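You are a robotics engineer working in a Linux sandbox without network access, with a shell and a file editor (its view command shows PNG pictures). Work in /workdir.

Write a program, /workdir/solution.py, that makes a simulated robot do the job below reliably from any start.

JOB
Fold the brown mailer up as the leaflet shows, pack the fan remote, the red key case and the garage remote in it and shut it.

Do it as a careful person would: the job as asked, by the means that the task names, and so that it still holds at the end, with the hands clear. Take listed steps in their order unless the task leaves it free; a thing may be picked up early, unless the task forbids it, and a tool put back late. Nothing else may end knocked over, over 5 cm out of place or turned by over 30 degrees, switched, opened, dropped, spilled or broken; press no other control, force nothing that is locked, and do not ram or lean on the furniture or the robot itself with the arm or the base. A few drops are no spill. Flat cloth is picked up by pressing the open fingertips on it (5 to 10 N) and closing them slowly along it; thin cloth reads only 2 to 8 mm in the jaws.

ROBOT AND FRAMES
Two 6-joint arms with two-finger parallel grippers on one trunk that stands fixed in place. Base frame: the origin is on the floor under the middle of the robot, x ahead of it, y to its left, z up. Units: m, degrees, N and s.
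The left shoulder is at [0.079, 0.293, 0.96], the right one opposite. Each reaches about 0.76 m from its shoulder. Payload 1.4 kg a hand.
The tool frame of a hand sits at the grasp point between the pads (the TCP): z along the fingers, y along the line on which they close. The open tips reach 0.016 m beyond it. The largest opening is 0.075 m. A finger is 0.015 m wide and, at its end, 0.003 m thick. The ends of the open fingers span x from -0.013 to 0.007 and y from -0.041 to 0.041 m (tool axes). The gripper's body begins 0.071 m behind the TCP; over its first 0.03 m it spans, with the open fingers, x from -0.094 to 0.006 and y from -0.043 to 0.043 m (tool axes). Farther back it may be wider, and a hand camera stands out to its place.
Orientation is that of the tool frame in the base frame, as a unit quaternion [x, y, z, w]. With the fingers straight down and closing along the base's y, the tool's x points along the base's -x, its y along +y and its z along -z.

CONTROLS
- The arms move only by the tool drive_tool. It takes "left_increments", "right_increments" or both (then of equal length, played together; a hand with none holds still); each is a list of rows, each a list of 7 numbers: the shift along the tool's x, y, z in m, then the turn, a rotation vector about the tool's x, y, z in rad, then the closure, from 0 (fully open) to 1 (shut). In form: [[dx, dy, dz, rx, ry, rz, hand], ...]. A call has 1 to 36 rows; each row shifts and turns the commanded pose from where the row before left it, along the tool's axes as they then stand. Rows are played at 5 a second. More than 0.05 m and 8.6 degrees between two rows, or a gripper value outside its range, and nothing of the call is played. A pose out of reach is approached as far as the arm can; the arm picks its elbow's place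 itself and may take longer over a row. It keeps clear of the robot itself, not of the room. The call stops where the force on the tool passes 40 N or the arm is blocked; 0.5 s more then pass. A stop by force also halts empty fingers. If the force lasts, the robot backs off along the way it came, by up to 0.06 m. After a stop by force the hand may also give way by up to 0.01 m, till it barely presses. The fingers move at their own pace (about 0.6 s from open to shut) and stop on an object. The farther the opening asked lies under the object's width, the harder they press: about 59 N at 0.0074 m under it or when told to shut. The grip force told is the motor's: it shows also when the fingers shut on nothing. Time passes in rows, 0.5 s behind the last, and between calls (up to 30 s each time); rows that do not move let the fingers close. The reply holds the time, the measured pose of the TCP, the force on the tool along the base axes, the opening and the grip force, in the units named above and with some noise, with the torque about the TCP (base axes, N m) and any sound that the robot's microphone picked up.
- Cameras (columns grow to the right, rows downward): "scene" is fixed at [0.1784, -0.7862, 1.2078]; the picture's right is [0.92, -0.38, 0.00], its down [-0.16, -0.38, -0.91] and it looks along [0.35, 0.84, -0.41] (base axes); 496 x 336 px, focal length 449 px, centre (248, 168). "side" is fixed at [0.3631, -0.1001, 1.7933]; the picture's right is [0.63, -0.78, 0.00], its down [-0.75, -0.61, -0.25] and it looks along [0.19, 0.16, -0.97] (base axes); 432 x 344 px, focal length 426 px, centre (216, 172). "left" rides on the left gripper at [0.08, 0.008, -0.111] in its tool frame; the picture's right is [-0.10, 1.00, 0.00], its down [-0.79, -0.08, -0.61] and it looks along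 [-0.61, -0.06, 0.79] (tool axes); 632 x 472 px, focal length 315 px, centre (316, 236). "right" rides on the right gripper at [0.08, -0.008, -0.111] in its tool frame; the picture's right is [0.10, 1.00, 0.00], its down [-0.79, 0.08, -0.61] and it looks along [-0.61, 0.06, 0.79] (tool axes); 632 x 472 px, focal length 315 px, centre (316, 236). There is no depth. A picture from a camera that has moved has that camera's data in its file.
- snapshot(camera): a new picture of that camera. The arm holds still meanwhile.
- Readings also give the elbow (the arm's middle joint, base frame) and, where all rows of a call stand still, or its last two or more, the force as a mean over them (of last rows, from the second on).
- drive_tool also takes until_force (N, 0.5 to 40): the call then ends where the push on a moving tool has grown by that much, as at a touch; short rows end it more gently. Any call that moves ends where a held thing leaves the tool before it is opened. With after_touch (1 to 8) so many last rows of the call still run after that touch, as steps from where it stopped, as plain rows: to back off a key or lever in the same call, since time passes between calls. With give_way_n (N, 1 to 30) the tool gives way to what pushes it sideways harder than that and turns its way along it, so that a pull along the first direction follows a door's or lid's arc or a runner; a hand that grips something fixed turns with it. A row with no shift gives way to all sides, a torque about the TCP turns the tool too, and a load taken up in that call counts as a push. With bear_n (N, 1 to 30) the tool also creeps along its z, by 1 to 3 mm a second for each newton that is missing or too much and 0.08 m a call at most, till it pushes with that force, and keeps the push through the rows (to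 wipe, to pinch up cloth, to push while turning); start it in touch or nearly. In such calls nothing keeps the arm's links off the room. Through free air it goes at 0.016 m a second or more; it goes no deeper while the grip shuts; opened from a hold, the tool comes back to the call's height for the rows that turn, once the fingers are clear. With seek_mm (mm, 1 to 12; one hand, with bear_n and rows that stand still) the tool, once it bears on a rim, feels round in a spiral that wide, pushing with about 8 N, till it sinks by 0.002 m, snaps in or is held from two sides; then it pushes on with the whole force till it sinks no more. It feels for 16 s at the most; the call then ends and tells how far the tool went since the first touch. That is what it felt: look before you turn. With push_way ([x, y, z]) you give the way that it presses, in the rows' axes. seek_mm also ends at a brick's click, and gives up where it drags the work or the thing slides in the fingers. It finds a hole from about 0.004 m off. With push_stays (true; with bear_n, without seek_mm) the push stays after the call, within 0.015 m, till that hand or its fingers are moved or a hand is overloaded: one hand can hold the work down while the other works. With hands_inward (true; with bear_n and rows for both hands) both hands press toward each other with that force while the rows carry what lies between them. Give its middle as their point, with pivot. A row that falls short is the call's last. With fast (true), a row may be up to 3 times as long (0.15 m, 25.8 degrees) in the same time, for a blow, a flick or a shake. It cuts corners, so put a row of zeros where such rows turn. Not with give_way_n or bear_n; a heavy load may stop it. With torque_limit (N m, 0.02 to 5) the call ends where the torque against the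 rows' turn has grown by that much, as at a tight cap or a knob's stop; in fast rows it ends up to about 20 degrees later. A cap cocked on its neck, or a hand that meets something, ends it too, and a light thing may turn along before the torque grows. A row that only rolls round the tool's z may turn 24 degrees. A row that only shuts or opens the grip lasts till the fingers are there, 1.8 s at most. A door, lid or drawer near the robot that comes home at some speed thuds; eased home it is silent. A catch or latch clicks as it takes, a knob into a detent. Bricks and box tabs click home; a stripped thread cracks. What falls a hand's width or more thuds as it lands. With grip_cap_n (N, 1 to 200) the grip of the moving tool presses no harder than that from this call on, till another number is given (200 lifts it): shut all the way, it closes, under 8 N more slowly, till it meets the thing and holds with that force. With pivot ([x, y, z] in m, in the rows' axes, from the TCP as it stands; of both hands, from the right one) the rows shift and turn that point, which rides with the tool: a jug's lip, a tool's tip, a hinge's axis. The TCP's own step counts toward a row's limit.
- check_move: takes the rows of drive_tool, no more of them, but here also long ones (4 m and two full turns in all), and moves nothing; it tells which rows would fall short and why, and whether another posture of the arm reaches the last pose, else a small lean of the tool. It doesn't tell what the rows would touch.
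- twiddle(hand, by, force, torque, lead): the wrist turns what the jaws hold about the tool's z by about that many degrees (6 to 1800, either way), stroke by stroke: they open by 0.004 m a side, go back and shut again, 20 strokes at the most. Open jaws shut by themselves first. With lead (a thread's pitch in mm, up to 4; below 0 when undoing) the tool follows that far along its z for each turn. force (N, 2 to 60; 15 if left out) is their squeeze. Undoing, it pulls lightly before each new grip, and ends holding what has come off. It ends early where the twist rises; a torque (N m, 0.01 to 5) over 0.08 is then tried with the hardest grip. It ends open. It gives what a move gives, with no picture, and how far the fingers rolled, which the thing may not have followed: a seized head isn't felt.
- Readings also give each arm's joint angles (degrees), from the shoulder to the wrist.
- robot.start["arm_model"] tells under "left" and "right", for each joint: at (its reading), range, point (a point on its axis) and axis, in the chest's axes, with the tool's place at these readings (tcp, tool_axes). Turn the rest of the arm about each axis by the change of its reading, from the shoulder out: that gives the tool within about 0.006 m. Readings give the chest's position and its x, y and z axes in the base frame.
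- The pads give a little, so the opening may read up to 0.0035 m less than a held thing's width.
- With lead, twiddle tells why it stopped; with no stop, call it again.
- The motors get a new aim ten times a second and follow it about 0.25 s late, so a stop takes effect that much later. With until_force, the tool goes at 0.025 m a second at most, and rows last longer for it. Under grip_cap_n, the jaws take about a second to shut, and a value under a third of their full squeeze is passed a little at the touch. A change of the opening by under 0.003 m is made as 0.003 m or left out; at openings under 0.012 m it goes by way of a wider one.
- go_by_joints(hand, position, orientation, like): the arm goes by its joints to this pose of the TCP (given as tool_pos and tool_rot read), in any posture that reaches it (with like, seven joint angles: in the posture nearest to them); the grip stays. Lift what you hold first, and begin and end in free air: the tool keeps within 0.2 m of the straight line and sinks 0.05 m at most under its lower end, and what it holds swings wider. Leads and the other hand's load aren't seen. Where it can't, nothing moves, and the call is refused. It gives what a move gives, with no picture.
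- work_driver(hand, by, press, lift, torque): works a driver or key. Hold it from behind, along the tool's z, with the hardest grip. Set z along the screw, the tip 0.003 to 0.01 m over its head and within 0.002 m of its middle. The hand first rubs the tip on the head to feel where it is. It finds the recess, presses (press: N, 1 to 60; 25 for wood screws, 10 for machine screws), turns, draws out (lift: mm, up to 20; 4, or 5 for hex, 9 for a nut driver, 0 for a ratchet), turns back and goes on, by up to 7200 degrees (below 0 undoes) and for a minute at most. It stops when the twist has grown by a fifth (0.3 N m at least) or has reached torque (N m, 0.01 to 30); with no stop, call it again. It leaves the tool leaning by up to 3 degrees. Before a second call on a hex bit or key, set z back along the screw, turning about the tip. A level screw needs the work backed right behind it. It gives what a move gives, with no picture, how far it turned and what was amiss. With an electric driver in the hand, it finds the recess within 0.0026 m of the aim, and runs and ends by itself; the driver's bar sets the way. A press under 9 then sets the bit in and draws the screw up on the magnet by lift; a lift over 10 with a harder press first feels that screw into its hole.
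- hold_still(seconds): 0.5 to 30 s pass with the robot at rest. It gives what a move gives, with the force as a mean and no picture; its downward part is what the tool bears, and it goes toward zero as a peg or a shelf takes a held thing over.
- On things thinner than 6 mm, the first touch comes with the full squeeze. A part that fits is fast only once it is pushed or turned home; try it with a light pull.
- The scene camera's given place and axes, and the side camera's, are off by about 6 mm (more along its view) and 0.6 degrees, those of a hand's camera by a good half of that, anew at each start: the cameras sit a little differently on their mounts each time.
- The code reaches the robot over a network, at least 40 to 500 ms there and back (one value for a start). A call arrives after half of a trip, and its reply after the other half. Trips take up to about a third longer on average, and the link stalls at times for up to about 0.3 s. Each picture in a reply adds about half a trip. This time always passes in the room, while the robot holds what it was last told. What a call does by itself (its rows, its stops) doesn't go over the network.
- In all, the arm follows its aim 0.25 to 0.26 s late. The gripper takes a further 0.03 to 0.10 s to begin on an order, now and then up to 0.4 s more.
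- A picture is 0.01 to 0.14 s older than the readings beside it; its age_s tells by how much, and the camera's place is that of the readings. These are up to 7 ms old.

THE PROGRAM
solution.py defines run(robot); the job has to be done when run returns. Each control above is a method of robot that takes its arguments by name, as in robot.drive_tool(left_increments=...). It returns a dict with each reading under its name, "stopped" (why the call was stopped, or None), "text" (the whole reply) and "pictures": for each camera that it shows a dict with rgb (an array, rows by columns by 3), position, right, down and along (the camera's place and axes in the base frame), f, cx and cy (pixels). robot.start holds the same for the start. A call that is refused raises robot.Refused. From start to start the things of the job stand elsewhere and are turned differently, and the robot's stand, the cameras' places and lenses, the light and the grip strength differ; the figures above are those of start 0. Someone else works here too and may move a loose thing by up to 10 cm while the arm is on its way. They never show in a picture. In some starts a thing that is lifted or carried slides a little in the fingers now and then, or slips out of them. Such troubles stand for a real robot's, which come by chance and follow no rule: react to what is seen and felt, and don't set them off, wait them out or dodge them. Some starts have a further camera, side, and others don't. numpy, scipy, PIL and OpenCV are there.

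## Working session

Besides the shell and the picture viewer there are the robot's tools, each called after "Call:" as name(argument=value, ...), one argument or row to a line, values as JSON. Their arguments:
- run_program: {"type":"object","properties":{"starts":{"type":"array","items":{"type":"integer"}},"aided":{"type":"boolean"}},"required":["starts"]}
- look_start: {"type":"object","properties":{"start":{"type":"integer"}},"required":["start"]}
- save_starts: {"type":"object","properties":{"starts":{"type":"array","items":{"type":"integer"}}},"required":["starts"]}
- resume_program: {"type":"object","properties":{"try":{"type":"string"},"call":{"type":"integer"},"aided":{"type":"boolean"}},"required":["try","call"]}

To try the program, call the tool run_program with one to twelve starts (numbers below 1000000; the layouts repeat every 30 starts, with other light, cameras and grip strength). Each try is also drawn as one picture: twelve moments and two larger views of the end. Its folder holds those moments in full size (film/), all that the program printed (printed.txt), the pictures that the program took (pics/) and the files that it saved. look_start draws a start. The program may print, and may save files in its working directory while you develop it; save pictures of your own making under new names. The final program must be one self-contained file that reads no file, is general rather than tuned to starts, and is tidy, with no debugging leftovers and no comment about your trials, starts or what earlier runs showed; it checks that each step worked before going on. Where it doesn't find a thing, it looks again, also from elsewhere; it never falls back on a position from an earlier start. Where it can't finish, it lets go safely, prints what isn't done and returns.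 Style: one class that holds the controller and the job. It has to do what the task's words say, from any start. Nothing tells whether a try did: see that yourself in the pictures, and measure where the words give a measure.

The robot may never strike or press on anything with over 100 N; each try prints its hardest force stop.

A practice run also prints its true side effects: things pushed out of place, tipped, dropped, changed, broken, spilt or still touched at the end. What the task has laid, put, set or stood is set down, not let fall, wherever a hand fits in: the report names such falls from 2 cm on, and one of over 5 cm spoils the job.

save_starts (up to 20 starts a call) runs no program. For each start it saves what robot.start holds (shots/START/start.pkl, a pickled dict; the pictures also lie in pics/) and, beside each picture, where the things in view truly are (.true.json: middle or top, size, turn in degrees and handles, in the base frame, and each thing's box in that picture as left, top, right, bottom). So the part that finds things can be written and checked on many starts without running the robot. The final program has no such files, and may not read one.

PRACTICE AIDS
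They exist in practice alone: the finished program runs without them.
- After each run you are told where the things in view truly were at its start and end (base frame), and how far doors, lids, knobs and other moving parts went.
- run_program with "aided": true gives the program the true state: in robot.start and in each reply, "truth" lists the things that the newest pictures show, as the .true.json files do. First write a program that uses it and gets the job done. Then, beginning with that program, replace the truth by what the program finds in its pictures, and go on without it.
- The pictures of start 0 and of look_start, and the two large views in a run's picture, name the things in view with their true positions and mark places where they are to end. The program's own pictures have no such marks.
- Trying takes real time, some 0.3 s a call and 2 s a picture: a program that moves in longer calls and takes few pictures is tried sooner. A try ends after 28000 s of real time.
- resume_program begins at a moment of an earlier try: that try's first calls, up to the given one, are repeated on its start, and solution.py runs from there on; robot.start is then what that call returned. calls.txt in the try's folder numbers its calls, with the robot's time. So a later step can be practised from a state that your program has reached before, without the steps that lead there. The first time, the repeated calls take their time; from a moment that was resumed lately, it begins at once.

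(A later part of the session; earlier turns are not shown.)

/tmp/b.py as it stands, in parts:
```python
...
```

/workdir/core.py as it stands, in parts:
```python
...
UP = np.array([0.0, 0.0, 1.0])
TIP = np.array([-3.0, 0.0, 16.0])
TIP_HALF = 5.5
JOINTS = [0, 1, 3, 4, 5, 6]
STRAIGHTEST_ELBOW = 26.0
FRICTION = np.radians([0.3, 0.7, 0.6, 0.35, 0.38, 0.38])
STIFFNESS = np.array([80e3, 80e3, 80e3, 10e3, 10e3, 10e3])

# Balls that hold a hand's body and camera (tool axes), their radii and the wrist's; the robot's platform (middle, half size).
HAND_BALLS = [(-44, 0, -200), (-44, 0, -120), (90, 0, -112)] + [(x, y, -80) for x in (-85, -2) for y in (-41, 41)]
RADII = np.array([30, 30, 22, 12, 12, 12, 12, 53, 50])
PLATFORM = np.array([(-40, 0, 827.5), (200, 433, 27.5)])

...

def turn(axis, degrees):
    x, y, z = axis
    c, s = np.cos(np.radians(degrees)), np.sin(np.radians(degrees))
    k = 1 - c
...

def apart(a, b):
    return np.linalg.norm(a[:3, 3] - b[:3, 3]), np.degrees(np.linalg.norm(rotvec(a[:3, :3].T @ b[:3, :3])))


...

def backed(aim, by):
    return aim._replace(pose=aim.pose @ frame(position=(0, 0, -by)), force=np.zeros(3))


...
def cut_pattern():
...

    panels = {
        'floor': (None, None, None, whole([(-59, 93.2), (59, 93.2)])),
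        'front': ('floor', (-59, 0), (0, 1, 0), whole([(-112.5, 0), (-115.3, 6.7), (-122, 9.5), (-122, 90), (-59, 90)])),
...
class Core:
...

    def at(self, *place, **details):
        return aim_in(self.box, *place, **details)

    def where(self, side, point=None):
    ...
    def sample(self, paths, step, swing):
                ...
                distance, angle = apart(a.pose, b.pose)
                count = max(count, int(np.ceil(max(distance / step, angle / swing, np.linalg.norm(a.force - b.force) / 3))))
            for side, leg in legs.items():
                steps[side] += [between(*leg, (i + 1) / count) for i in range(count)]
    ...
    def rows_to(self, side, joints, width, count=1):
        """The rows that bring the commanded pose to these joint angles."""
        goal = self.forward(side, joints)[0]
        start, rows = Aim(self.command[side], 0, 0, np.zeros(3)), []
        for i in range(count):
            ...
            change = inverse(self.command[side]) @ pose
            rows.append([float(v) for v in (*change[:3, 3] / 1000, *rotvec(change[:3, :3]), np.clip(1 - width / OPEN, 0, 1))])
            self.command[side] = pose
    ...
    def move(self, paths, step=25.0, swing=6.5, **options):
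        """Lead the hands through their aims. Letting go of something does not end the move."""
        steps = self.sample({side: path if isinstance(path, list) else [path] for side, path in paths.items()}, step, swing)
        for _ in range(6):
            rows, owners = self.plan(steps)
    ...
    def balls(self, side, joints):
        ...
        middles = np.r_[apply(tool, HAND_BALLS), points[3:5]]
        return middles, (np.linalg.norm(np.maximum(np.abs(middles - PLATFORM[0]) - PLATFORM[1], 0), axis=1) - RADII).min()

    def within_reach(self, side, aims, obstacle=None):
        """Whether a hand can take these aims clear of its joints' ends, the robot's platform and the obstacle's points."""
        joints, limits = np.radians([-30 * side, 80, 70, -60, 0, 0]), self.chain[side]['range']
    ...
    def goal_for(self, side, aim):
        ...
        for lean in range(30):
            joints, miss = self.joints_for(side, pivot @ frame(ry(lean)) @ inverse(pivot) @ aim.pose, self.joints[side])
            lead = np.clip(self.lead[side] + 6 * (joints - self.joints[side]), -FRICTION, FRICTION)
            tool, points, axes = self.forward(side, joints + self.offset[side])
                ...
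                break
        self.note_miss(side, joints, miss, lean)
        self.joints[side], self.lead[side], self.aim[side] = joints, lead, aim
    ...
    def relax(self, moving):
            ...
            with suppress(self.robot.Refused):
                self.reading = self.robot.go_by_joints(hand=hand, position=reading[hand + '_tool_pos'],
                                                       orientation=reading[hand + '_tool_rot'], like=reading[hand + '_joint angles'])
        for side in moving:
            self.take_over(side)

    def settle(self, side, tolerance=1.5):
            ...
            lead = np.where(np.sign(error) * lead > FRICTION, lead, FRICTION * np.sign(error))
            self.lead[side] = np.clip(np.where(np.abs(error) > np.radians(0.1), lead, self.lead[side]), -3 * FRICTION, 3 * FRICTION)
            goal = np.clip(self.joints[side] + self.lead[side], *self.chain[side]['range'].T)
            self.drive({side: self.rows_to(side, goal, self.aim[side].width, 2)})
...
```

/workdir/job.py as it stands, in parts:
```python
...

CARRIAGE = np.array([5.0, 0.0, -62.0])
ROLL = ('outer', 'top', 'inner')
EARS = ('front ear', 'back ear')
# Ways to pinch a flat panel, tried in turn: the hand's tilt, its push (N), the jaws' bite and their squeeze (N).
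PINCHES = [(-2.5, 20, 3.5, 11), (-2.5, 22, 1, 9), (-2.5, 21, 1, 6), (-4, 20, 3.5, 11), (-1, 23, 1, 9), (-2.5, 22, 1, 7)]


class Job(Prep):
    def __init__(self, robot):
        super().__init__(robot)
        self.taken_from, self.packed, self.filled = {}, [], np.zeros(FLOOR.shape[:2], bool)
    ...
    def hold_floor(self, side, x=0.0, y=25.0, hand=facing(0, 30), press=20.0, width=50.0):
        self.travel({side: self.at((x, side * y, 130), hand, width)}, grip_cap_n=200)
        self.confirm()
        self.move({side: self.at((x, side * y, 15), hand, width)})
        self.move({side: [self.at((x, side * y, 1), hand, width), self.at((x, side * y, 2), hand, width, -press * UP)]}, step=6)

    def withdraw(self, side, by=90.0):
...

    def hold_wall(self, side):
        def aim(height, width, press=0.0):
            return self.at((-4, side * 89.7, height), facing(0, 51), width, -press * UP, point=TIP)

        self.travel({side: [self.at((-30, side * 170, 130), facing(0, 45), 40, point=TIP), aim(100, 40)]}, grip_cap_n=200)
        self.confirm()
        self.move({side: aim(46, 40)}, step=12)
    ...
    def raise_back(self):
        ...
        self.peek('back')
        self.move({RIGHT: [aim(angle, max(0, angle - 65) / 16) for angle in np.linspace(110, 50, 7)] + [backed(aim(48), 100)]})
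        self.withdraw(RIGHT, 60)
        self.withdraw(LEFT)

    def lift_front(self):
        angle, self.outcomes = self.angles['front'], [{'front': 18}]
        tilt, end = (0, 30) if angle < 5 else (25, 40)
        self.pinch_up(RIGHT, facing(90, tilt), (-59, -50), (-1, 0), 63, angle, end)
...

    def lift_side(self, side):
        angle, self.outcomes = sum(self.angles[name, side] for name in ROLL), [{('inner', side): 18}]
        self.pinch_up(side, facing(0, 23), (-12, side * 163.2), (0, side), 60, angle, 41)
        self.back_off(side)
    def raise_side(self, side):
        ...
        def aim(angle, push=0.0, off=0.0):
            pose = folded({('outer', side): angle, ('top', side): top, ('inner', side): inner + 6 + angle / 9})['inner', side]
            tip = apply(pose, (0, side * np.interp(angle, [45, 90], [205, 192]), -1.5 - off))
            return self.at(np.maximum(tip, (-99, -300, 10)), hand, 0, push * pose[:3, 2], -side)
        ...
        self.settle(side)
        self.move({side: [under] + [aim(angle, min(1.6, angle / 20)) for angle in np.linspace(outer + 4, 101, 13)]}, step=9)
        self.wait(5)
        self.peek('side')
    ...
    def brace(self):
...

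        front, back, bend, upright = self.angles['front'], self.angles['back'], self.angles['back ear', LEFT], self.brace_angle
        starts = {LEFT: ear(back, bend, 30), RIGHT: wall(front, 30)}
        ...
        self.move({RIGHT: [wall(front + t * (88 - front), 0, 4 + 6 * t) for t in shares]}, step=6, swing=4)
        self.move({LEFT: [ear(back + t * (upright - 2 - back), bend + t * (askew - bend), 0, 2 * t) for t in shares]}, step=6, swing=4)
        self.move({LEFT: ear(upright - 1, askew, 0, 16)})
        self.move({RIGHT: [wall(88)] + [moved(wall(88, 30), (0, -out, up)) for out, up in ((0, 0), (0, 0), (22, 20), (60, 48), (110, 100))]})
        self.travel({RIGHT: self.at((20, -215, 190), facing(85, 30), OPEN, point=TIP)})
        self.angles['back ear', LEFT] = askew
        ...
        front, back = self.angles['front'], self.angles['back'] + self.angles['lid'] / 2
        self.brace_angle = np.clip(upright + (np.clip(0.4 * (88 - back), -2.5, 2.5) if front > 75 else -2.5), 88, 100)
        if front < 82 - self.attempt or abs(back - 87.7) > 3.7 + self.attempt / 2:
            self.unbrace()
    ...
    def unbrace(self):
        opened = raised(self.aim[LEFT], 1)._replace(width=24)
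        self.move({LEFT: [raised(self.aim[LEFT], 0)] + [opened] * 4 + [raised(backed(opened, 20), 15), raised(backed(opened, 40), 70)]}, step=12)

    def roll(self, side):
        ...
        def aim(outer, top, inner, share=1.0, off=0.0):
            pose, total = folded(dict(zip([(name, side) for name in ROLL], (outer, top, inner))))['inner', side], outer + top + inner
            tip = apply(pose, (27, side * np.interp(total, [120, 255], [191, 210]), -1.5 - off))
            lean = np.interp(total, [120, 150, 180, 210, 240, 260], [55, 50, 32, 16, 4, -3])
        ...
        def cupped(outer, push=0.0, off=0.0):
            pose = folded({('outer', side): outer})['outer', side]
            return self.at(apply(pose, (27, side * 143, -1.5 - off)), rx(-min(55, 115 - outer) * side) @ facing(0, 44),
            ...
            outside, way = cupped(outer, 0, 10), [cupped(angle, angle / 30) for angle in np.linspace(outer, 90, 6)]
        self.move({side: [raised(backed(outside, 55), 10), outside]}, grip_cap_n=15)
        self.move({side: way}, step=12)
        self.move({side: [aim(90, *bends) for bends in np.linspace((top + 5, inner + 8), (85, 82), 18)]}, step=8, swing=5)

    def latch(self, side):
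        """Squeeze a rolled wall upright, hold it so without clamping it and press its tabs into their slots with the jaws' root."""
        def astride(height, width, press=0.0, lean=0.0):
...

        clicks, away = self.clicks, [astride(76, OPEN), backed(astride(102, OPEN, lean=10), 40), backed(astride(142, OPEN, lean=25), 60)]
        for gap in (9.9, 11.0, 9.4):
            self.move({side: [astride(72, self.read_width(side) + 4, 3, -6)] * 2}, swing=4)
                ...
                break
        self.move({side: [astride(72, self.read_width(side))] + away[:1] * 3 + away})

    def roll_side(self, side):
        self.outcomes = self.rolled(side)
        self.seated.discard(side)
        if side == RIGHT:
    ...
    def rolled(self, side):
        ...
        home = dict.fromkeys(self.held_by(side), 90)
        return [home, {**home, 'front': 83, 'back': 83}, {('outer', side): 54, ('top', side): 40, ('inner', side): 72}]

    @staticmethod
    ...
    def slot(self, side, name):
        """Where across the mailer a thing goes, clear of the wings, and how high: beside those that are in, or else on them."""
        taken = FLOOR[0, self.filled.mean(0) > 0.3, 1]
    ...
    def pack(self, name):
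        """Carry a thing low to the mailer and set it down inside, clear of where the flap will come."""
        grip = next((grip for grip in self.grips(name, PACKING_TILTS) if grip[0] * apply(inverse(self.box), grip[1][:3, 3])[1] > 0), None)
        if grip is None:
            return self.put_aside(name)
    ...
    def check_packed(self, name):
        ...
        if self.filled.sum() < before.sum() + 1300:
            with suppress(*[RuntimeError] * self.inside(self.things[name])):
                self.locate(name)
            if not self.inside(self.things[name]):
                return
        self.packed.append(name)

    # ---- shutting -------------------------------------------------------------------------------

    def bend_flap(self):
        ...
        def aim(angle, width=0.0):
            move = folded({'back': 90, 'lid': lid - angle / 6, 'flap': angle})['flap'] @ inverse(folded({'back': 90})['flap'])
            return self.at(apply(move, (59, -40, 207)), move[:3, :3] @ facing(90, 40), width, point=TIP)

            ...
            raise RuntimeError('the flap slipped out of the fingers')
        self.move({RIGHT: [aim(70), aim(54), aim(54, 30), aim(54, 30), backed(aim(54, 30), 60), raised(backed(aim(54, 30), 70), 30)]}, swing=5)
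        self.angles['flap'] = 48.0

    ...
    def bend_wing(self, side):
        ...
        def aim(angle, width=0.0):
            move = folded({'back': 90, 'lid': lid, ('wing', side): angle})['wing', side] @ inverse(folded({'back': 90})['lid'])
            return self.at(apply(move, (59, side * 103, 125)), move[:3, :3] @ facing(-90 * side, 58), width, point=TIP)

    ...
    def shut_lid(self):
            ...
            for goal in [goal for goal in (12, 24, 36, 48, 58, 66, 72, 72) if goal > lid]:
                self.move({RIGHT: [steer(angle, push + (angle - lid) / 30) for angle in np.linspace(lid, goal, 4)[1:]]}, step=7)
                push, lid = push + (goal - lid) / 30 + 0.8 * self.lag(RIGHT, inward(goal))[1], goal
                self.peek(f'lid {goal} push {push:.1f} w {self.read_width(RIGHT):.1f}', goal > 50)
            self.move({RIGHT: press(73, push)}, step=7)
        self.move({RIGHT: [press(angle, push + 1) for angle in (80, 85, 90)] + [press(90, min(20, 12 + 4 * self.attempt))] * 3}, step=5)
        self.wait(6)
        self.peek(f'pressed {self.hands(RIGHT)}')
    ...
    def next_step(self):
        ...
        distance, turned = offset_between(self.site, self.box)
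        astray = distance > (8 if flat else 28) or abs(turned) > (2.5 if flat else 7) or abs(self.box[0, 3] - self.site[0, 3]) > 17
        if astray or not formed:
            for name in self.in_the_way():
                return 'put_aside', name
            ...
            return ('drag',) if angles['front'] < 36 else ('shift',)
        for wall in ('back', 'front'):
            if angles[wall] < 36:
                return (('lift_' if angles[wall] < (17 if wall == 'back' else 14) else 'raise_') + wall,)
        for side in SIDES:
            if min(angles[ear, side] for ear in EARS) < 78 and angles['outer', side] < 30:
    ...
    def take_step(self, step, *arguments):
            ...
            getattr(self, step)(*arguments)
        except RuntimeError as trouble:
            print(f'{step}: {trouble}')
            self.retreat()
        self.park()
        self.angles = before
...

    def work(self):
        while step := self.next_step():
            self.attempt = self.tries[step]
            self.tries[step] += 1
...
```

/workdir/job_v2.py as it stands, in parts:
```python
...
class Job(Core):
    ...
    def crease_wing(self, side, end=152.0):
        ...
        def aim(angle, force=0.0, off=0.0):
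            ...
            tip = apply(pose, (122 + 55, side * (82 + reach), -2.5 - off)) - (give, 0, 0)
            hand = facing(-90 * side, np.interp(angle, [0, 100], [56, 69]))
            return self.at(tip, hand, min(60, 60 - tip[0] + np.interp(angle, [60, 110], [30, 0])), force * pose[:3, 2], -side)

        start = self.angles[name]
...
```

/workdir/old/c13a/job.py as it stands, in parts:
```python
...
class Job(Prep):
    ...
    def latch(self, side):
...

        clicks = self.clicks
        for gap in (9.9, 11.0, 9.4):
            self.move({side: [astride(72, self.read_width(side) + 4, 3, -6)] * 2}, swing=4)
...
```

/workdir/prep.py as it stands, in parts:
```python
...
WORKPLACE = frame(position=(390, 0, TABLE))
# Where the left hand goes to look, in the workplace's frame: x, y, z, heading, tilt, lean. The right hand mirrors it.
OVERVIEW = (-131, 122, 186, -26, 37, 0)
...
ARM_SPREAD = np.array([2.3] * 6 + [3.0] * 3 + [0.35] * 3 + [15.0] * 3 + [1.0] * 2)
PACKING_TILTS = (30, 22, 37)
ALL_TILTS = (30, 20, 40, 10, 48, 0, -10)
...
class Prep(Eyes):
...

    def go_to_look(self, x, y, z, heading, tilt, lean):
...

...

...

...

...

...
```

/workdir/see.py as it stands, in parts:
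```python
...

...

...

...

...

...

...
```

```bash
cd /workdir && cat > t_hash.py <<'E'
"fingerprint of all calls of a dry job"
from t_dry2 import *
import hashlib
H=hashlib.md5();n=0;f=Fake.drive_tool
def g(s,**k):
    global n;n+=1;H.update(repr(sorted((a,(np.round(v,6)+0).tolist()) for a,v in k.items())).encode());return f(s,**k)
Fake.drive_tool=g
with contextlib.redirect_stdout(io.StringIO()):
    d=dry_job(405,-15,0);d.table=d.bare;d.put_aside('fan remote');d.park();d.draw_near('red key case');d.park();d.box=frame(rz(30),(450,40,TABLE));d.drag();d.box=d.site.copy();d.park();d.work();d.shift()
print(n,H.hexdigest())
E
python t_hash.py
cat > e1.py <<'E'
from ed import *
sub('core.py',"# Balls that hold a hand's body and camera (tool axes), their radii and the wrist's; the robot's platform (middle, half size).\n","# Balls that hold a hand's body and camera (tool axes), and their radii followed by the wrist's.\n")
sub('core.py',"PLATFORM = np","# The robot's platform: its middle and half its size.\nPLATFORM = np")
sub('core.py',"JOINTS = [0, 1, 3, 4, 5, 6]\nSTRAIGHTEST_ELBOW = 26.0\nFRICTION","STRAIGHTEST_ELBOW = 26.0\n# The joints that move, how far each trails its command (rad) and how stiff it is (N mm a radian).\nJOINTS = [0, 1, 3, 4, 5, 6]\nFRICTION")
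sub('core.py',"TIP = np.array","# The middle between the fingertips (tool axes) and half a tip's width.\nTIP = np.array")
sub('core.py',"""                count = max(count, int(np.ceil(max(distance / step, angle / swing, np.linalg.norm(a.force - b.force) / 3))))
""","""                parts = max(distance / step, angle / swing, np.linalg.norm(a.force - b.force) / 3)
                count = max(count, int(np.ceil(parts)))
""")
sub('core.py',"""        goal = self.forward(side, joints)[0]
        start, rows""","""        goal, closure = self.forward(side, joints)[0], np.clip(1 - width / OPEN, 0, 1)
        start, rows""")
sub('core.py',"np.clip(1 - width / OPEN, 0, 1))])","closure)])")
sub('core.py',"""        steps = self.sample({side: path if isinstance(path, list) else [path] for side, path in paths.items()}, step, swing)
""","""        paths = {side: path if isinstance(path, list) else [path] for side, path in paths.items()}
        steps = self.sample(paths, step, swing)
""")
sub('core.py',"""        return middles, (np.linalg.norm(np.maximum(np.abs(middles - PLATFORM[0]) - PLATFORM[1], 0), axis=1) - RADII).min()
""","""        outside = np.maximum(np.abs(middles - PLATFORM[0]) - PLATFORM[1], 0)
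        return middles, (np.linalg.norm(outside, axis=1) - RADII).min()
""")
sub('core.py',"clear of its joints' ends, the robot's platform and the obstacle's points.","clear of its joints' ends, the platform and the obstacle's points.")
sub('core.py',"""            joints, miss = self.joints_for(side, pivot @ frame(ry(lean)) @ inverse(pivot) @ aim.pose, self.joints[side])
""","""            pose = pivot @ frame(ry(lean)) @ inverse(pivot) @ aim.pose
            joints = self.joints_for(side, pose, self.joints[side])[0]
""")
sub('core.py',"self.note_miss(side, joints, miss, lean)","self.note_miss(side, joints, self.joints_for(side, pose, joints)[1], lean)")
sub('core.py',"""                self.reading = self.robot.go_by_joints(hand=hand, position=reading[hand + '_tool_pos'],
                                                       orientation=reading[hand + '_tool_rot'], like=reading[hand + '_joint angles'])
""","""                self.reading = self.robot.go_by_joints(
                    hand=hand, position=reading[hand + '_tool_pos'], orientation=reading[hand + '_tool_rot'],
                    like=reading[hand + '_joint angles'])
""")
sub('core.py',"""            self.lead[side] = np.clip(np.where(np.abs(error) > np.radians(0.1), lead, self.lead[side]), -3 * FRICTION, 3 * FRICTION)
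""","""            lead = np.where(np.abs(error) > np.radians(0.1), lead, self.lead[side])
            self.lead[side] = np.clip(lead, -3 * FRICTION, 3 * FRICTION)
""")
sub('core.py',"def turn(axis, degrees):\n",'def turn(axis, degrees):\n    """The rotation about a unit axis."""\n')
sub('core.py',"def apart(a, b):\n",'def apart(a, b):\n    """The distance and the angle between two poses."""\n')
sub('core.py',"def backed(aim, by):\n",'def backed(aim, by):\n    """The aim drawn back along the fingers."""\n')
sub('core.py',"    def at(self, *place, **details):\n",'    def at(self, *place, **details):\n        """An aim given in the box frame."""\n')

sub('see.py',"""            rim += [(index, *(a + (b - a) * (i + 0.5) / count), thickness / 2, *(sense * (b - a)[::-1] * (1, -1) / length), 0)
                    for i in range(count)]
""","""            normal = sense * (b - a)[::-1] * (1, -1) / max(length, 1e-9)
            rim += [(index, *(a + (b - a) * (i + 0.5) / count), thickness / 2, *normal, 0) for i in range(count)]
""")
sub('see.py',"""        own, ground = warmth * ramp(red, 0.8, 0.6) * ramp(purple, 0.2, 0.1), (1 - warmth) * (1 - foreign) * (1 - dark)
""","""        own = warmth * ramp(red, 0.8, 0.6) * ramp(purple, 0.2, 0.1)
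        ground = (1 - warmth) * (1 - foreign) * (1 - dark)
""")
sub('see.py',"""            strength = evidence(image, rim, places + offsets[..., None] * rim.across, np.maximum(1.3, 0.2 * reach * scale))
""","""            probes = places + offsets[..., None] * rim.across
            strength = evidence(image, rim, probes, np.maximum(1.3, 0.2 * reach * scale))
""")
sub('see.py',"""            slopes = np.array([np.sum((project(view, placed(other[index], rim.panel, rim.points)) - places) * rim.across, 1)
                               for other in nudged]) / (0.01 * scale)
""","""            shifted = np.array([project(view, placed(other[index], rim.panel, rim.points)) for other in nudged])
            slopes = np.sum((shifted - places) * rim.across, 2) / (0.01 * scale)
""")
sub('see.py',"""            panels, rounds = np.eye(4)[None], [(radius, range(0, 180, 20), 9, self.open_table), (12, range(-15, 16, 5), 4)]
""","""            panels = np.eye(4)[None]
            rounds = [(radius, range(0, 180, 20), 9, self.open_table), (12, range(-15, 16, 5), 4)]
""")
sub('see.py',"""            panels, rounds = panel_poses(np.eye(4), {}), [(radius, range(0, 360, 10), 20), (21, range(-6, 7, 2), 7)]
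""","""            panels = panel_poses(np.eye(4), {})
            rounds = [(radius, range(0, 360, 10), 20), (21, range(-6, 7, 2), 7)]
""")
sub('see.py',"""        x, _, found = fit(body, views, images, lambda x: [inverse(view.pose) @ pose @ slide(x) @ panels for view in views],
                          [20, 20, 10], (12, 8, 6))
""","""
        def model(x):
            return [inverse(view.pose) @ pose @ slide(x) @ panels for view in views]

        x, _, found = fit(body, views, images, model, [20, 20, 10], (12, 8, 6))
""")
between('see.py',"        angles = dict(prior)\n","        def state(x):","""        angles = dict(prior)

        def merit(name, angle, reach):
            poses = panel_poses(box, {**angles, name: angle})
            return score(BLANK, views, images, poses, reach)[0] - ((angle - prior[name]) / spread[name]) ** 2

        for reach, step, width in ((5, 6, 3.0), (3, 3, 1.5)):
            box = sweep_for_mailer(views, images, box, angles, (3 * reach, (-step / 2, 0, step / 2), reach))
            for name, sigma in spread.items():
                count = width * sigma // step
                options = np.clip(angles[name] + step * np.arange(-count, count + 1), -3, 135)
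                angles[name] = options[np.argmax([merit(name, angle, reach) for angle in options])]

""")
sub('see.py',"def offset_between(a, b):",'''def sweep_for_mailer(views, images, box, angles, grid):
    """The mailer's best pose on a grid round `box`."""
    return search(BLANK, views, images, panel_poses(box, angles), box[:3, 3], *grid)[0] @ box


def offset_between(a, b):''')
between('see.py',"            moved = search(BLANK","                best = other if","""            elsewhere = sweep_for_mailer(views, images, self.box, {**self.angles, **guess}, sweep)
            distance, angle = offset_between(best[1], elsewhere)
            if distance > 15 or abs(angle) > 7:
                other = self.follow(views, images, elsewhere, guess)
""")
sub('see.py',"    def view(self, camera, picture=None):\n",'    def view(self, camera, picture=None):\n        """A new picture, or the given one, with its camera\'s corrected pose."""\n')
sub('see.py',"CELL = 5\n","# The table's map: its cells' size and places. FLOOR is a millimetre map just over the mailer's floor.\nCELL = 5\n")
sub('see.py',"THINGS = {","# The things to pack, in their order: length and width.\nTHINGS = {")

sub('prep.py',"""            self.travel({side: aim_in(WORKPLACE, (x, side * y, z), rz(side * heading) @ rx(side * lean) @ facing(0, tilt), OPEN, point=TIP)
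                         for side in SIDES})
""","""            self.travel({side: aim_in(WORKPLACE, (x, side * y, z), hands[side], OPEN, point=TIP) for side in SIDES})
""")
sub('prep.py',"heading, tilt, lean):\n","heading, tilt, lean):\n        hands = {side: rz(side * heading) @ rx(side * lean) @ facing(0, tilt) for side in SIDES}\n")
between('prep.py','        """Where a camera truly is',"        spread = [10, 10, 15",'''        """Where a camera truly is, by how it sees the flat blank, and that pose's covariance; None if it does not."""
        images, flat = [colours(view, 'mailer')], panel_poses(self.box, {})
        seeming = sweep_for_mailer([view], images, self.box, {}, (radius, range(-8, 9, 2), 9))
        start = self.box @ inverse(seeming) @ view.pose
''')
sub('prep.py',"Find the blank, then correct all cameras and both arms on it. Returns the pictures, or None if it failed.","Find the blank and correct all cameras and both arms on it. Returns the pictures, or None if it failed.")
sub('prep.py',"""        tints = [pixels(colours(view, 'mailer'), project(view, apply(inverse(view.pose), GRID))) for view in views + earlier]
""","""        tints = [pixels(colours(view, 'mailer'), project(view, apply(inverse(view.pose), GRID)))
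                 for view in views + earlier]
""")
sub('prep.py',"The ways to take a thing that are within reach, the plainest first: (hand, thing's pose, hand's axes on it).","The ways to take a thing that are within reach, the plainest first: side, thing's pose, hand's axes.")
between('prep.py',"            spots = [spot for spot in islice","        self.tell(f'aside","""            spots = [spot for spot in islice(self.spots(name, side, blocked), 0, 240, 6)
                     if self.within_reach(side, self.way_to(spot, hand))]
            if spots:
                break
        else:
            return self.draw_near(name)
        packing = facing(0, PACKING_TILTS[0])
        spot = next((spot for spot in spots if self.within_reach(side, self.way_to(spot, packing))), spots[0])
""")
between('prep.py',"""        with suppress(RuntimeError):
            self.travel({side: [raised(self.aim[side], max(0, 130""","    def retreat","""        ways = {side: [raised(self.aim[side], max(0, 130 - self.where(side)[2])),
                       aim_in(WORKPLACE, (-60, side * 230, 170), facing(-45 * side, 10), OPEN)] for side in SIDES}
        with suppress(RuntimeError):
            self.travel(ways, grip_cap_n=200)

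""")
sub('prep.py',"""                    height = max(26, here.pose[2, 3] - back.pose[2, 3], 85 * (np.abs(self.where(side)[:2]).max() < 130))
                    self.carry(side, [raised(here, back.pose[2, 3] + height - here.pose[2, 3]), raised(back, height)])
""","""                    lifted, over_mailer = here.pose[2, 3] - back.pose[2, 3], np.abs(self.where(side)[:2]).max() < 130
                    height = max(lifted, 85 if over_mailer else 26)
                    self.carry(side, [raised(here, height - lifted), raised(back, height)])
""")
sub('prep.py',"""            length, width = THINGS[name]
            cells |= footprint(self.things[name], [oblong(-length / 2, length / 2, -width / 2, width / 2)])
""","""            cells |= self.under(name)
""")
sub('prep.py',"    def covered(self, box, names):",'''    def under(self, name):
        """The cells under a thing."""
        length, width = THINGS[name]
        return footprint(self.things[name], [oblong(-length / 2, length / 2, -width / 2, width / 2)])

    def covered(self, box, names):''')
between('prep.py',"        return [name for name, (length, width) in THINGS.items()","    def drag","""        return [name for name in THINGS if name not in self.packed and room[self.under(name)].min(initial=99) < 9]

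""")
sub('prep.py',"# Where the left hand goes to look, in the workplace's frame: x, y, z, heading, tilt, lean. The right hand mirrors it.","# Where the left hand goes to look, in the workplace's frame: x, y, z, heading, tilt, lean. The right one mirrors it.")
sub('prep.py',"PACKING_TILTS =","# How a hand may stand on a thing that it takes: its tilt, and its skew and lean.\nPACKING_TILTS =")

sub('job.py',"""        self.move({side: [self.at((x, side * y, 1), hand, width), self.at((x, side * y, 2), hand, width, -press * UP)]}, step=6)
""","""        self.move({side: [aim(1), aim(2, press)]}, step=6)
""")
sub('job.py',"""        self.travel({side: self.at((x, side * y, 130), hand, width)}, grip_cap_n=200)
        self.confirm()
        self.move({side: self.at((x, side * y, 15), hand, width)})
""",'''        """Press the mailer's floor on the table with the open fingers."""
        def aim(height, force=0.0):
            return self.at((x, side * y, height), hand, width, -force * UP)

        self.travel({side: aim(130)}, grip_cap_n=200)
        self.confirm()
        self.move({side: aim(15)})
''')
sub('job.py',"    def hold_wall(self, side):\n",'    def hold_wall(self, side):\n        """Grip a finished side wall and press it on the table."""\n')
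sub('job.py',"""        self.travel({side: [self.at((-30, side * 170, 130), facing(0, 45), 40, point=TIP), aim(100, 40)]}, grip_cap_n=200)
""","""        beside = self.at((-30, side * 170, 130), facing(0, 45), 40, point=TIP)
        self.travel({side: [beside, aim(100, 40)]}, grip_cap_n=200)
""")
sub('job.py',"""        self.move({RIGHT: [aim(angle, max(0, angle - 65) / 16) for angle in np.linspace(110, 50, 7)] + [backed(aim(48), 100)]})
""","""        easing = [aim(angle, max(0, angle - 65) / 16) for angle in np.linspace(110, 50, 7)]
        self.move({RIGHT: easing + [backed(aim(48), 100)]})
""")
sub('job.py',"    def lift_front(self):\n",'    def lift_front(self):\n        """Tip the front wall up far enough for a finger to get under it."""\n')
sub('job.py',"    def lift_side(self, side):\n",'    def lift_side(self, side):\n        """Tip an inner wall up far enough for the fingers to get under it."""\n')
sub('job.py',"""            pose = folded({('outer', side): angle, ('top', side): top, ('inner', side): inner + 6 + angle / 9})['inner', side]
""","""            pose = inner_wall(side, angle, top, inner + 6 + angle / 9)
""")
sub('job.py',"""            pose, total = folded(dict(zip([(name, side) for name in ROLL], (outer, top, inner))))['inner', side], outer + top + inner
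""","""            pose, total = inner_wall(side, outer, top, inner), outer + top + inner
""")
sub('job.py',"\n\nclass Job(Prep):",'''

def inner_wall(side, *bends):
    """Where an inner wall is when the three creases of its side are bent so."""
    return folded({(name, side): bend for name, bend in zip(ROLL, bends)})['inner', side]


class Job(Prep):''')
sub('job.py',"""        self.move({side: [under] + [aim(angle, min(1.6, angle / 20)) for angle in np.linspace(outer + 4, 101, 13)]}, step=9)
""","""        swing = [aim(angle, min(1.6, angle / 20)) for angle in np.linspace(outer + 4, 101, 13)]
        self.move({side: [under] + swing}, step=9)
""")
between('job.py',"        front, back, bend, upright =","        self.confirm()\n        self.move(starts","""        front, back, bend = (self.angles[name] for name in ('front', 'back', ('back ear', LEFT)))
        upright = self.brace_angle
        starts = {LEFT: ear(back, bend, 30), RIGHT: wall(front, 30)}
        ways = {side: [raised(backed(aim, 45), 50), backed(aim, 45)] for side, aim in starts.items()}
        self.travel(ways, grip_cap_n=200)
""")
between('job.py',"        self.move({LEFT: [ear(back + t","        self.travel({RIGHT: self.at((20, -215","""        swing = [ear(back + t * (upright - 2 - back), bend + t * (askew - bend), 0, 2 * t) for t in shares]
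        self.move({LEFT: swing}, step=6, swing=4)
        self.move({LEFT: ear(upright - 1, askew, 0, 16)})
        away = [moved(wall(88, 30), (0, -out, up)) for out, up in ((0, 0), (0, 0), (22, 20), (60, 48), (110, 100))]
        self.move({RIGHT: [wall(88)] + away})
""")
sub('job.py',"""        self.brace_angle = np.clip(upright + (np.clip(0.4 * (88 - back), -2.5, 2.5) if front > 75 else -2.5), 88, 100)
""","""        correction = np.clip(0.4 * (88 - back), -2.5, 2.5) if front > 75 else -2.5
        self.brace_angle = np.clip(upright + correction, 88, 100)
""")
sub('job.py',"""        self.move({LEFT: [raised(self.aim[LEFT], 0)] + [opened] * 4 + [raised(backed(opened, 20), 15), raised(backed(opened, 40), 70)]}, step=12)
""","""        away = [raised(backed(opened, 20), 15), raised(backed(opened, 40), 70)]
        self.move({LEFT: [raised(self.aim[LEFT], 0)] + [opened] * 4 + away}, step=12)
""")
between('job.py',"            pose = folded({('outer', side): outer})['outer', side]","        self.move({side: [raised(backed(outside, 55)","""            pose, hand = folded({('outer', side): outer})['outer', side], rx(-min(55, 115 - outer) * side)
            tip = apply(pose, (27, side * 143, -1.5 - off))
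            return self.at(tip, hand @ facing(0, 44), OPEN, push * pose[:3, 2], side)

        outer, top, inner = (self.angles[name, side] for name in ROLL)
        if top + inner < 85:
            outside = aim(outer, top, inner, 0, 14)
            way = [aim(angle, top, inner + 5, 0.6) for angle in np.linspace(outer, 90, 5)]
        else:
            outside = cupped(outer, 0, 10)
            way = [cupped(angle, angle / 30) for angle in np.linspace(outer, 90, 6)]
""")
sub('job.py',"""        self.move({side: [aim(90, *bends) for bends in np.linspace((top + 5, inner + 8), (85, 82), 18)]}, step=8, swing=5)
""","""        curl = [aim(90, *bends) for bends in np.linspace((top + 5, inner + 8), (85, 82), 18)]
        self.move({side: curl}, step=8, swing=5)
""")
sub('job.py',"Squeeze a rolled wall upright, hold it so without clamping it and press its tabs into their slots with the jaws' root.","Squeeze a rolled wall upright, guide it loosely and press its tabs into their slots with the jaws' root.")
sub('job.py',"""        clicks, away = self.clicks, [astride(76, OPEN), backed(astride(102, OPEN, lean=10), 40), backed(astride(142, OPEN, lean=25), 60)]
""","""        clicks = self.clicks
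""")
sub('job.py',"""        self.move({side: [astride(72, self.read_width(side))] + away[:1] * 3 + away})
""","""        away = [backed(astride(102, OPEN, lean=10), 40), backed(astride(142, OPEN, lean=25), 60)]
        self.move({side: [astride(72, self.read_width(side))] + [astride(76, OPEN)] * 4 + away})
""")
sub('job.py',"    def roll_side(self, side):\n",'    def roll_side(self, side):\n        """Finish a side wall, while the other hand holds the mailer."""\n')
sub('job.py',"""        return [home, {**home, 'front': 83, 'back': 83}, {('outer', side): 54, ('top', side): 40, ('inner', side): 72}]
""","""        sprung = {('outer', side): 54, ('top', side): 40, ('inner', side): 72}
        return [home, {**home, 'front': 83, 'back': 83}, sprung]
""")
sub('job.py',"Where across the mailer a thing goes, clear of the wings, and how high: beside those that are in, or else on them.","Where across the mailer a thing goes, clear of the wings, and how high: beside the others or on them.")
sub('job.py',"""        grip = next((grip for grip in self.grips(name, PACKING_TILTS) if grip[0] * apply(inverse(self.box), grip[1][:3, 3])[1] > 0), None)
""","""        across = apply(inverse(self.box), self.things[name][:3, 3])[1]
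        grip = next((grip for grip in self.grips(name, PACKING_TILTS) if grip[0] * across > 0), None)
""")
sub('job.py',"""            with suppress(*[RuntimeError] * self.inside(self.things[name])):
                self.locate(name)
            if not""","""            try:
                self.locate(name)
            except RuntimeError:
                if not self.inside(self.things[name]):
                    raise
            if not""")
sub('job.py',"""            move = folded({'back': 90, 'lid': lid - angle / 6, 'flap': angle})['flap'] @ inverse(folded({'back': 90})['flap'])
""","""            move = folded({'back': 90, 'lid': lid - angle / 6, 'flap': angle})['flap'] @ inverse(LID_UPRIGHT)
""")
sub('job.py',"""            move = folded({'back': 90, 'lid': lid, ('wing', side): angle})['wing', side] @ inverse(folded({'back': 90})['lid'])
""","""            move = folded({'back': 90, 'lid': lid, ('wing', side): angle})['wing', side] @ inverse(LID_UPRIGHT)
""")
sub('job.py',"# Ways to pinch","LID_UPRIGHT = folded({'back': 90})['lid']\n# Ways to pinch")
sub('job.py',"CARRIAGE =","# Where the jaws' root meets a wall that lies deep between the fingers (tool axes).\nCARRIAGE =")
sub('job.py',"(-4, 20, 3.5, 11), (-1, 23, 1, 9), ","(-4, 20, 3.5, 11), (-1, 23, 1, 9),\n           ")
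sub('job.py',"""        self.move({RIGHT: [aim(70), aim(54), aim(54, 30), aim(54, 30), backed(aim(54, 30), 60), raised(backed(aim(54, 30), 70), 30)]}, swing=5)
""","""        loose = aim(54, 30)
        self.move({RIGHT: [aim(70), aim(54), loose, loose, backed(loose, 60), raised(backed(loose, 70), 30)]}, swing=5)
""")
sub('job.py',"""                self.move({RIGHT: [steer(angle, push + (angle - lid) / 30) for angle in np.linspace(lid, goal, 4)[1:]]}, step=7)
""","""                arc = [steer(angle, push + (angle - lid) / 30) for angle in np.linspace(lid, goal, 4)[1:]]
                self.move({RIGHT: arc}, step=7)
""")
sub('job.py',"""        self.move({RIGHT: [press(angle, push + 1) for angle in (80, 85, 90)] + [press(90, min(20, 12 + 4 * self.attempt))] * 3}, step=5)
""","""        home = press(90, min(20, 12 + 4 * self.attempt))
        self.move({RIGHT: [press(angle, push + 1) for angle in (80, 85, 90)] + [home] * 3}, step=5)
""")
sub('job.py',"""        astray = distance > (8 if flat else 28) or abs(turned) > (2.5 if flat else 7) or abs(self.box[0, 3] - self.site[0, 3]) > 17
""","""        astray = distance > (8 if flat else 28) or abs(turned) > (2.5 if flat else 7)
        astray = astray or abs(self.box[0, 3] - self.site[0, 3]) > 17
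""")
sub('job.py',"""        for wall in ('back', 'front'):
            if angles[wall] < 36:
                return (('lift_' if angles[wall] < (17 if wall == 'back' else 14) else 'raise_') + wall,)
""","""        if angles['back'] < 36:
            return ('lift_back',) if angles['back'] < 17 else ('raise_back',)
        if angles['front'] < 36:
            return ('lift_front',) if angles['front'] < 14 else ('raise_front',)
""")
sub('job.py',"    def work(self):\n",'    def work(self):\n        """Take steps until none is left; a step that did not work comes up again."""\n')
sub('job.py',"""        except RuntimeError as trouble:
            self.retreat()
            self.park()
            left""","""        except (RuntimeError, self.robot.Refused) as trouble:
            self.retreat()
            self.park()
            left""")
E
python e1.py && python t_hash.py && python build.py /tmp/b.py && awk 'length>120{print FILENAME":"FNR": "length": "$0}' /tmp/b.py
```

```text
385 8439e754654b758e0be9c7bf833cd2cf
385 8439e754654b758e0be9c7bf833cd2cf
1737 lines, longest 124
/tmp/b.py:141: 121:         'front': ('floor', (-59, 0), (0, 1, 0), whole([(-112.5, 0), (-115.3, 6.7), (-122, 9.5), (-122, 90), (-59, 90)])),
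/tmp/b.py:144: 122:         'flap': ('lid', (236.5, 0), (0, -1, 0), whole([(236.5, 76.5), (273, 76.5), (283, 74), (290.5, 67), (293.3, 57)])),
/tmp/b.py:276: 122:     hit = (label_at(body.labels, eyes[:, None] + depth[..., None] * ways) == np.arange(len(poses))[:, None]) & (depth > 0)
/tmp/b.py:913: 121:         """Look at the mailer with all cameras and, if it is not near its last place, search for it from the lookouts."""
/tmp/b.py:1396: 121:             return self.at(tip, rx(-lean * side) @ facing(0, 44), np.interp(total, [95, 125], [34, width]), force, -side)
/tmp/b.py:1598: 124:             return self.at(tip, facing(-90 * side, np.interp(angle, [0, 100], [56, 69])), width, force * pose[:3, 2], -side)
```

```bash
cd /workdir && cat > e1.py <<'E'
from ed import *
sub('core.py',"""    panels = {
        'floor'""","""    front = [(-112.5, 0), (-115.3, 6.7), (-122, 9.5), (-122, 90), (-59, 90)]
    flap = [(236.5, 76.5), (273, 76.5), (283, 74), (290.5, 67), (293.3, 57)]
    panels = {
        'floor'""")
sub('core.py',"whole([(-112.5, 0), (-115.3, 6.7), (-122, 9.5), (-122, 90), (-59, 90)])","whole(front)")
sub('core.py',"whole([(236.5, 76.5), (273, 76.5), (283, 74), (290.5, 67), (293.3, 57)])","whole(flap)")
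sub('see.py',"""    hit = (label_at(body.labels, eyes[:, None] + depth[..., None] * ways) == np.arange(len(poses))[:, None]) & (depth > 0)
""","""    labels = label_at(body.labels, eyes[:, None] + depth[..., None] * ways)
    hit = (labels == np.arange(len(poses))[:, None]) & (depth > 0)
""")
sub('prep.py',"Look at the mailer with all cameras and, if it is not near its last place, search for it from the lookouts.","Look at the mailer with all cameras; if it is not near its last place, search for it from the lookouts.")
sub('job.py',"""            return self.at(tip, rx(-lean * side) @ facing(0, 44), np.interp(total, [95, 125], [34, width]), force, -side)
""","""            hand = rx(-lean * side) @ facing(0, 44)
            return self.at(tip, hand, np.interp(total, [95, 125], [34, width]), force, -side)
""")
sub('job.py',"""            return self.at(tip, facing(-90 * side, np.interp(angle, [0, 100], [56, 69])), width, force * pose[:3, 2], -side)
""","""            hand = facing(-90 * side, np.interp(angle, [0, 100], [56, 69]))
            return self.at(tip, hand, width, force * pose[:3, 2], -side)
""")
E
python e1.py && python t_hash.py && python build.py /tmp/b.py && cat > t_same.py <<'E'
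import importlib.util,pickle,numpy as np
def load(p):
    s=importlib.util.spec_from_file_location('m',p);m=importlib.util.module_from_spec(s);s.loader.exec_module(m);return m
for st in (3,7):
  out=[]
  for p in ('old/c15b/solution_run102.py','/tmp/b.py'):
    m=load(p)
    class R:
        start=pickle.load(open(f'shots/{st}/start.pkl','rb'))
        def snapshot(s,camera): return s.start
    d=m.MailerPacker(R());V=[d.view(c) for c in d.fixed]
    d.box=d.find('mailer',V[-1:],m.frame(position=(430,0,m.TABLE)),280)[0];r=[d.box.ravel()]
    for v in V+[d.view('left')]:
        s=d.sight(v,45);r+=[] if s is None else [s[0].ravel()]
    d.open_table=np.ones(m.GRID.shape[:2],bool)
    r+=[d.find('red key case',V,m.frame(position=(480,0,m.TABLE)),400)[0].ravel()]
    q=d.look({'front':30},{'front':0});r+=[[q],d.box.ravel(),list(d.angles.values())];out.append(np.concatenate(r))
  print(st,len(out[0]),np.abs(out[0]-out[1]).max())
E
python t_same.py
```

```text
385 8439e754654b758e0be9c7bf833cd2cf
1742 lines, longest 120
3 113 2.9615421226480976e-10
7 113 6.240412631086656e-10
```

```bash
cd /workdir && cat > dev_noside.py <<'E'
import sys; sys.path.insert(0,'/workdir')
from rig import *
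def job(d):
    d.survey();d.site=d.choose_site();d.tell('box','mailer')
    for n in THINGS: d.tell(n,n)
    far=lambda n:min(np.linalg.norm((d.things[n][:3,3]-d.chain[h]['points'][0])[:2]) for h in SIDES)
    n=max(THINGS,key=far)
    if far(n)>520:
        print('DRAW',n,round(far(n)),d.things[n][:2,3]);d.park();d.take_step('draw_near',n);d.tell(f'drawn to {d.things[n][:2,3]}',n);d.locate(n)
    d.work()
def run(robot):
    robot.start['pictures'].pop('side',None)
    trial(robot,job,peeks=0,until=lambda d,step:d.tries[step]>=(8 if step[0][:4] in('lift','drag','shif') else 6))
E
cp dev_noside.py solution.py
```

```text
(no output)
```

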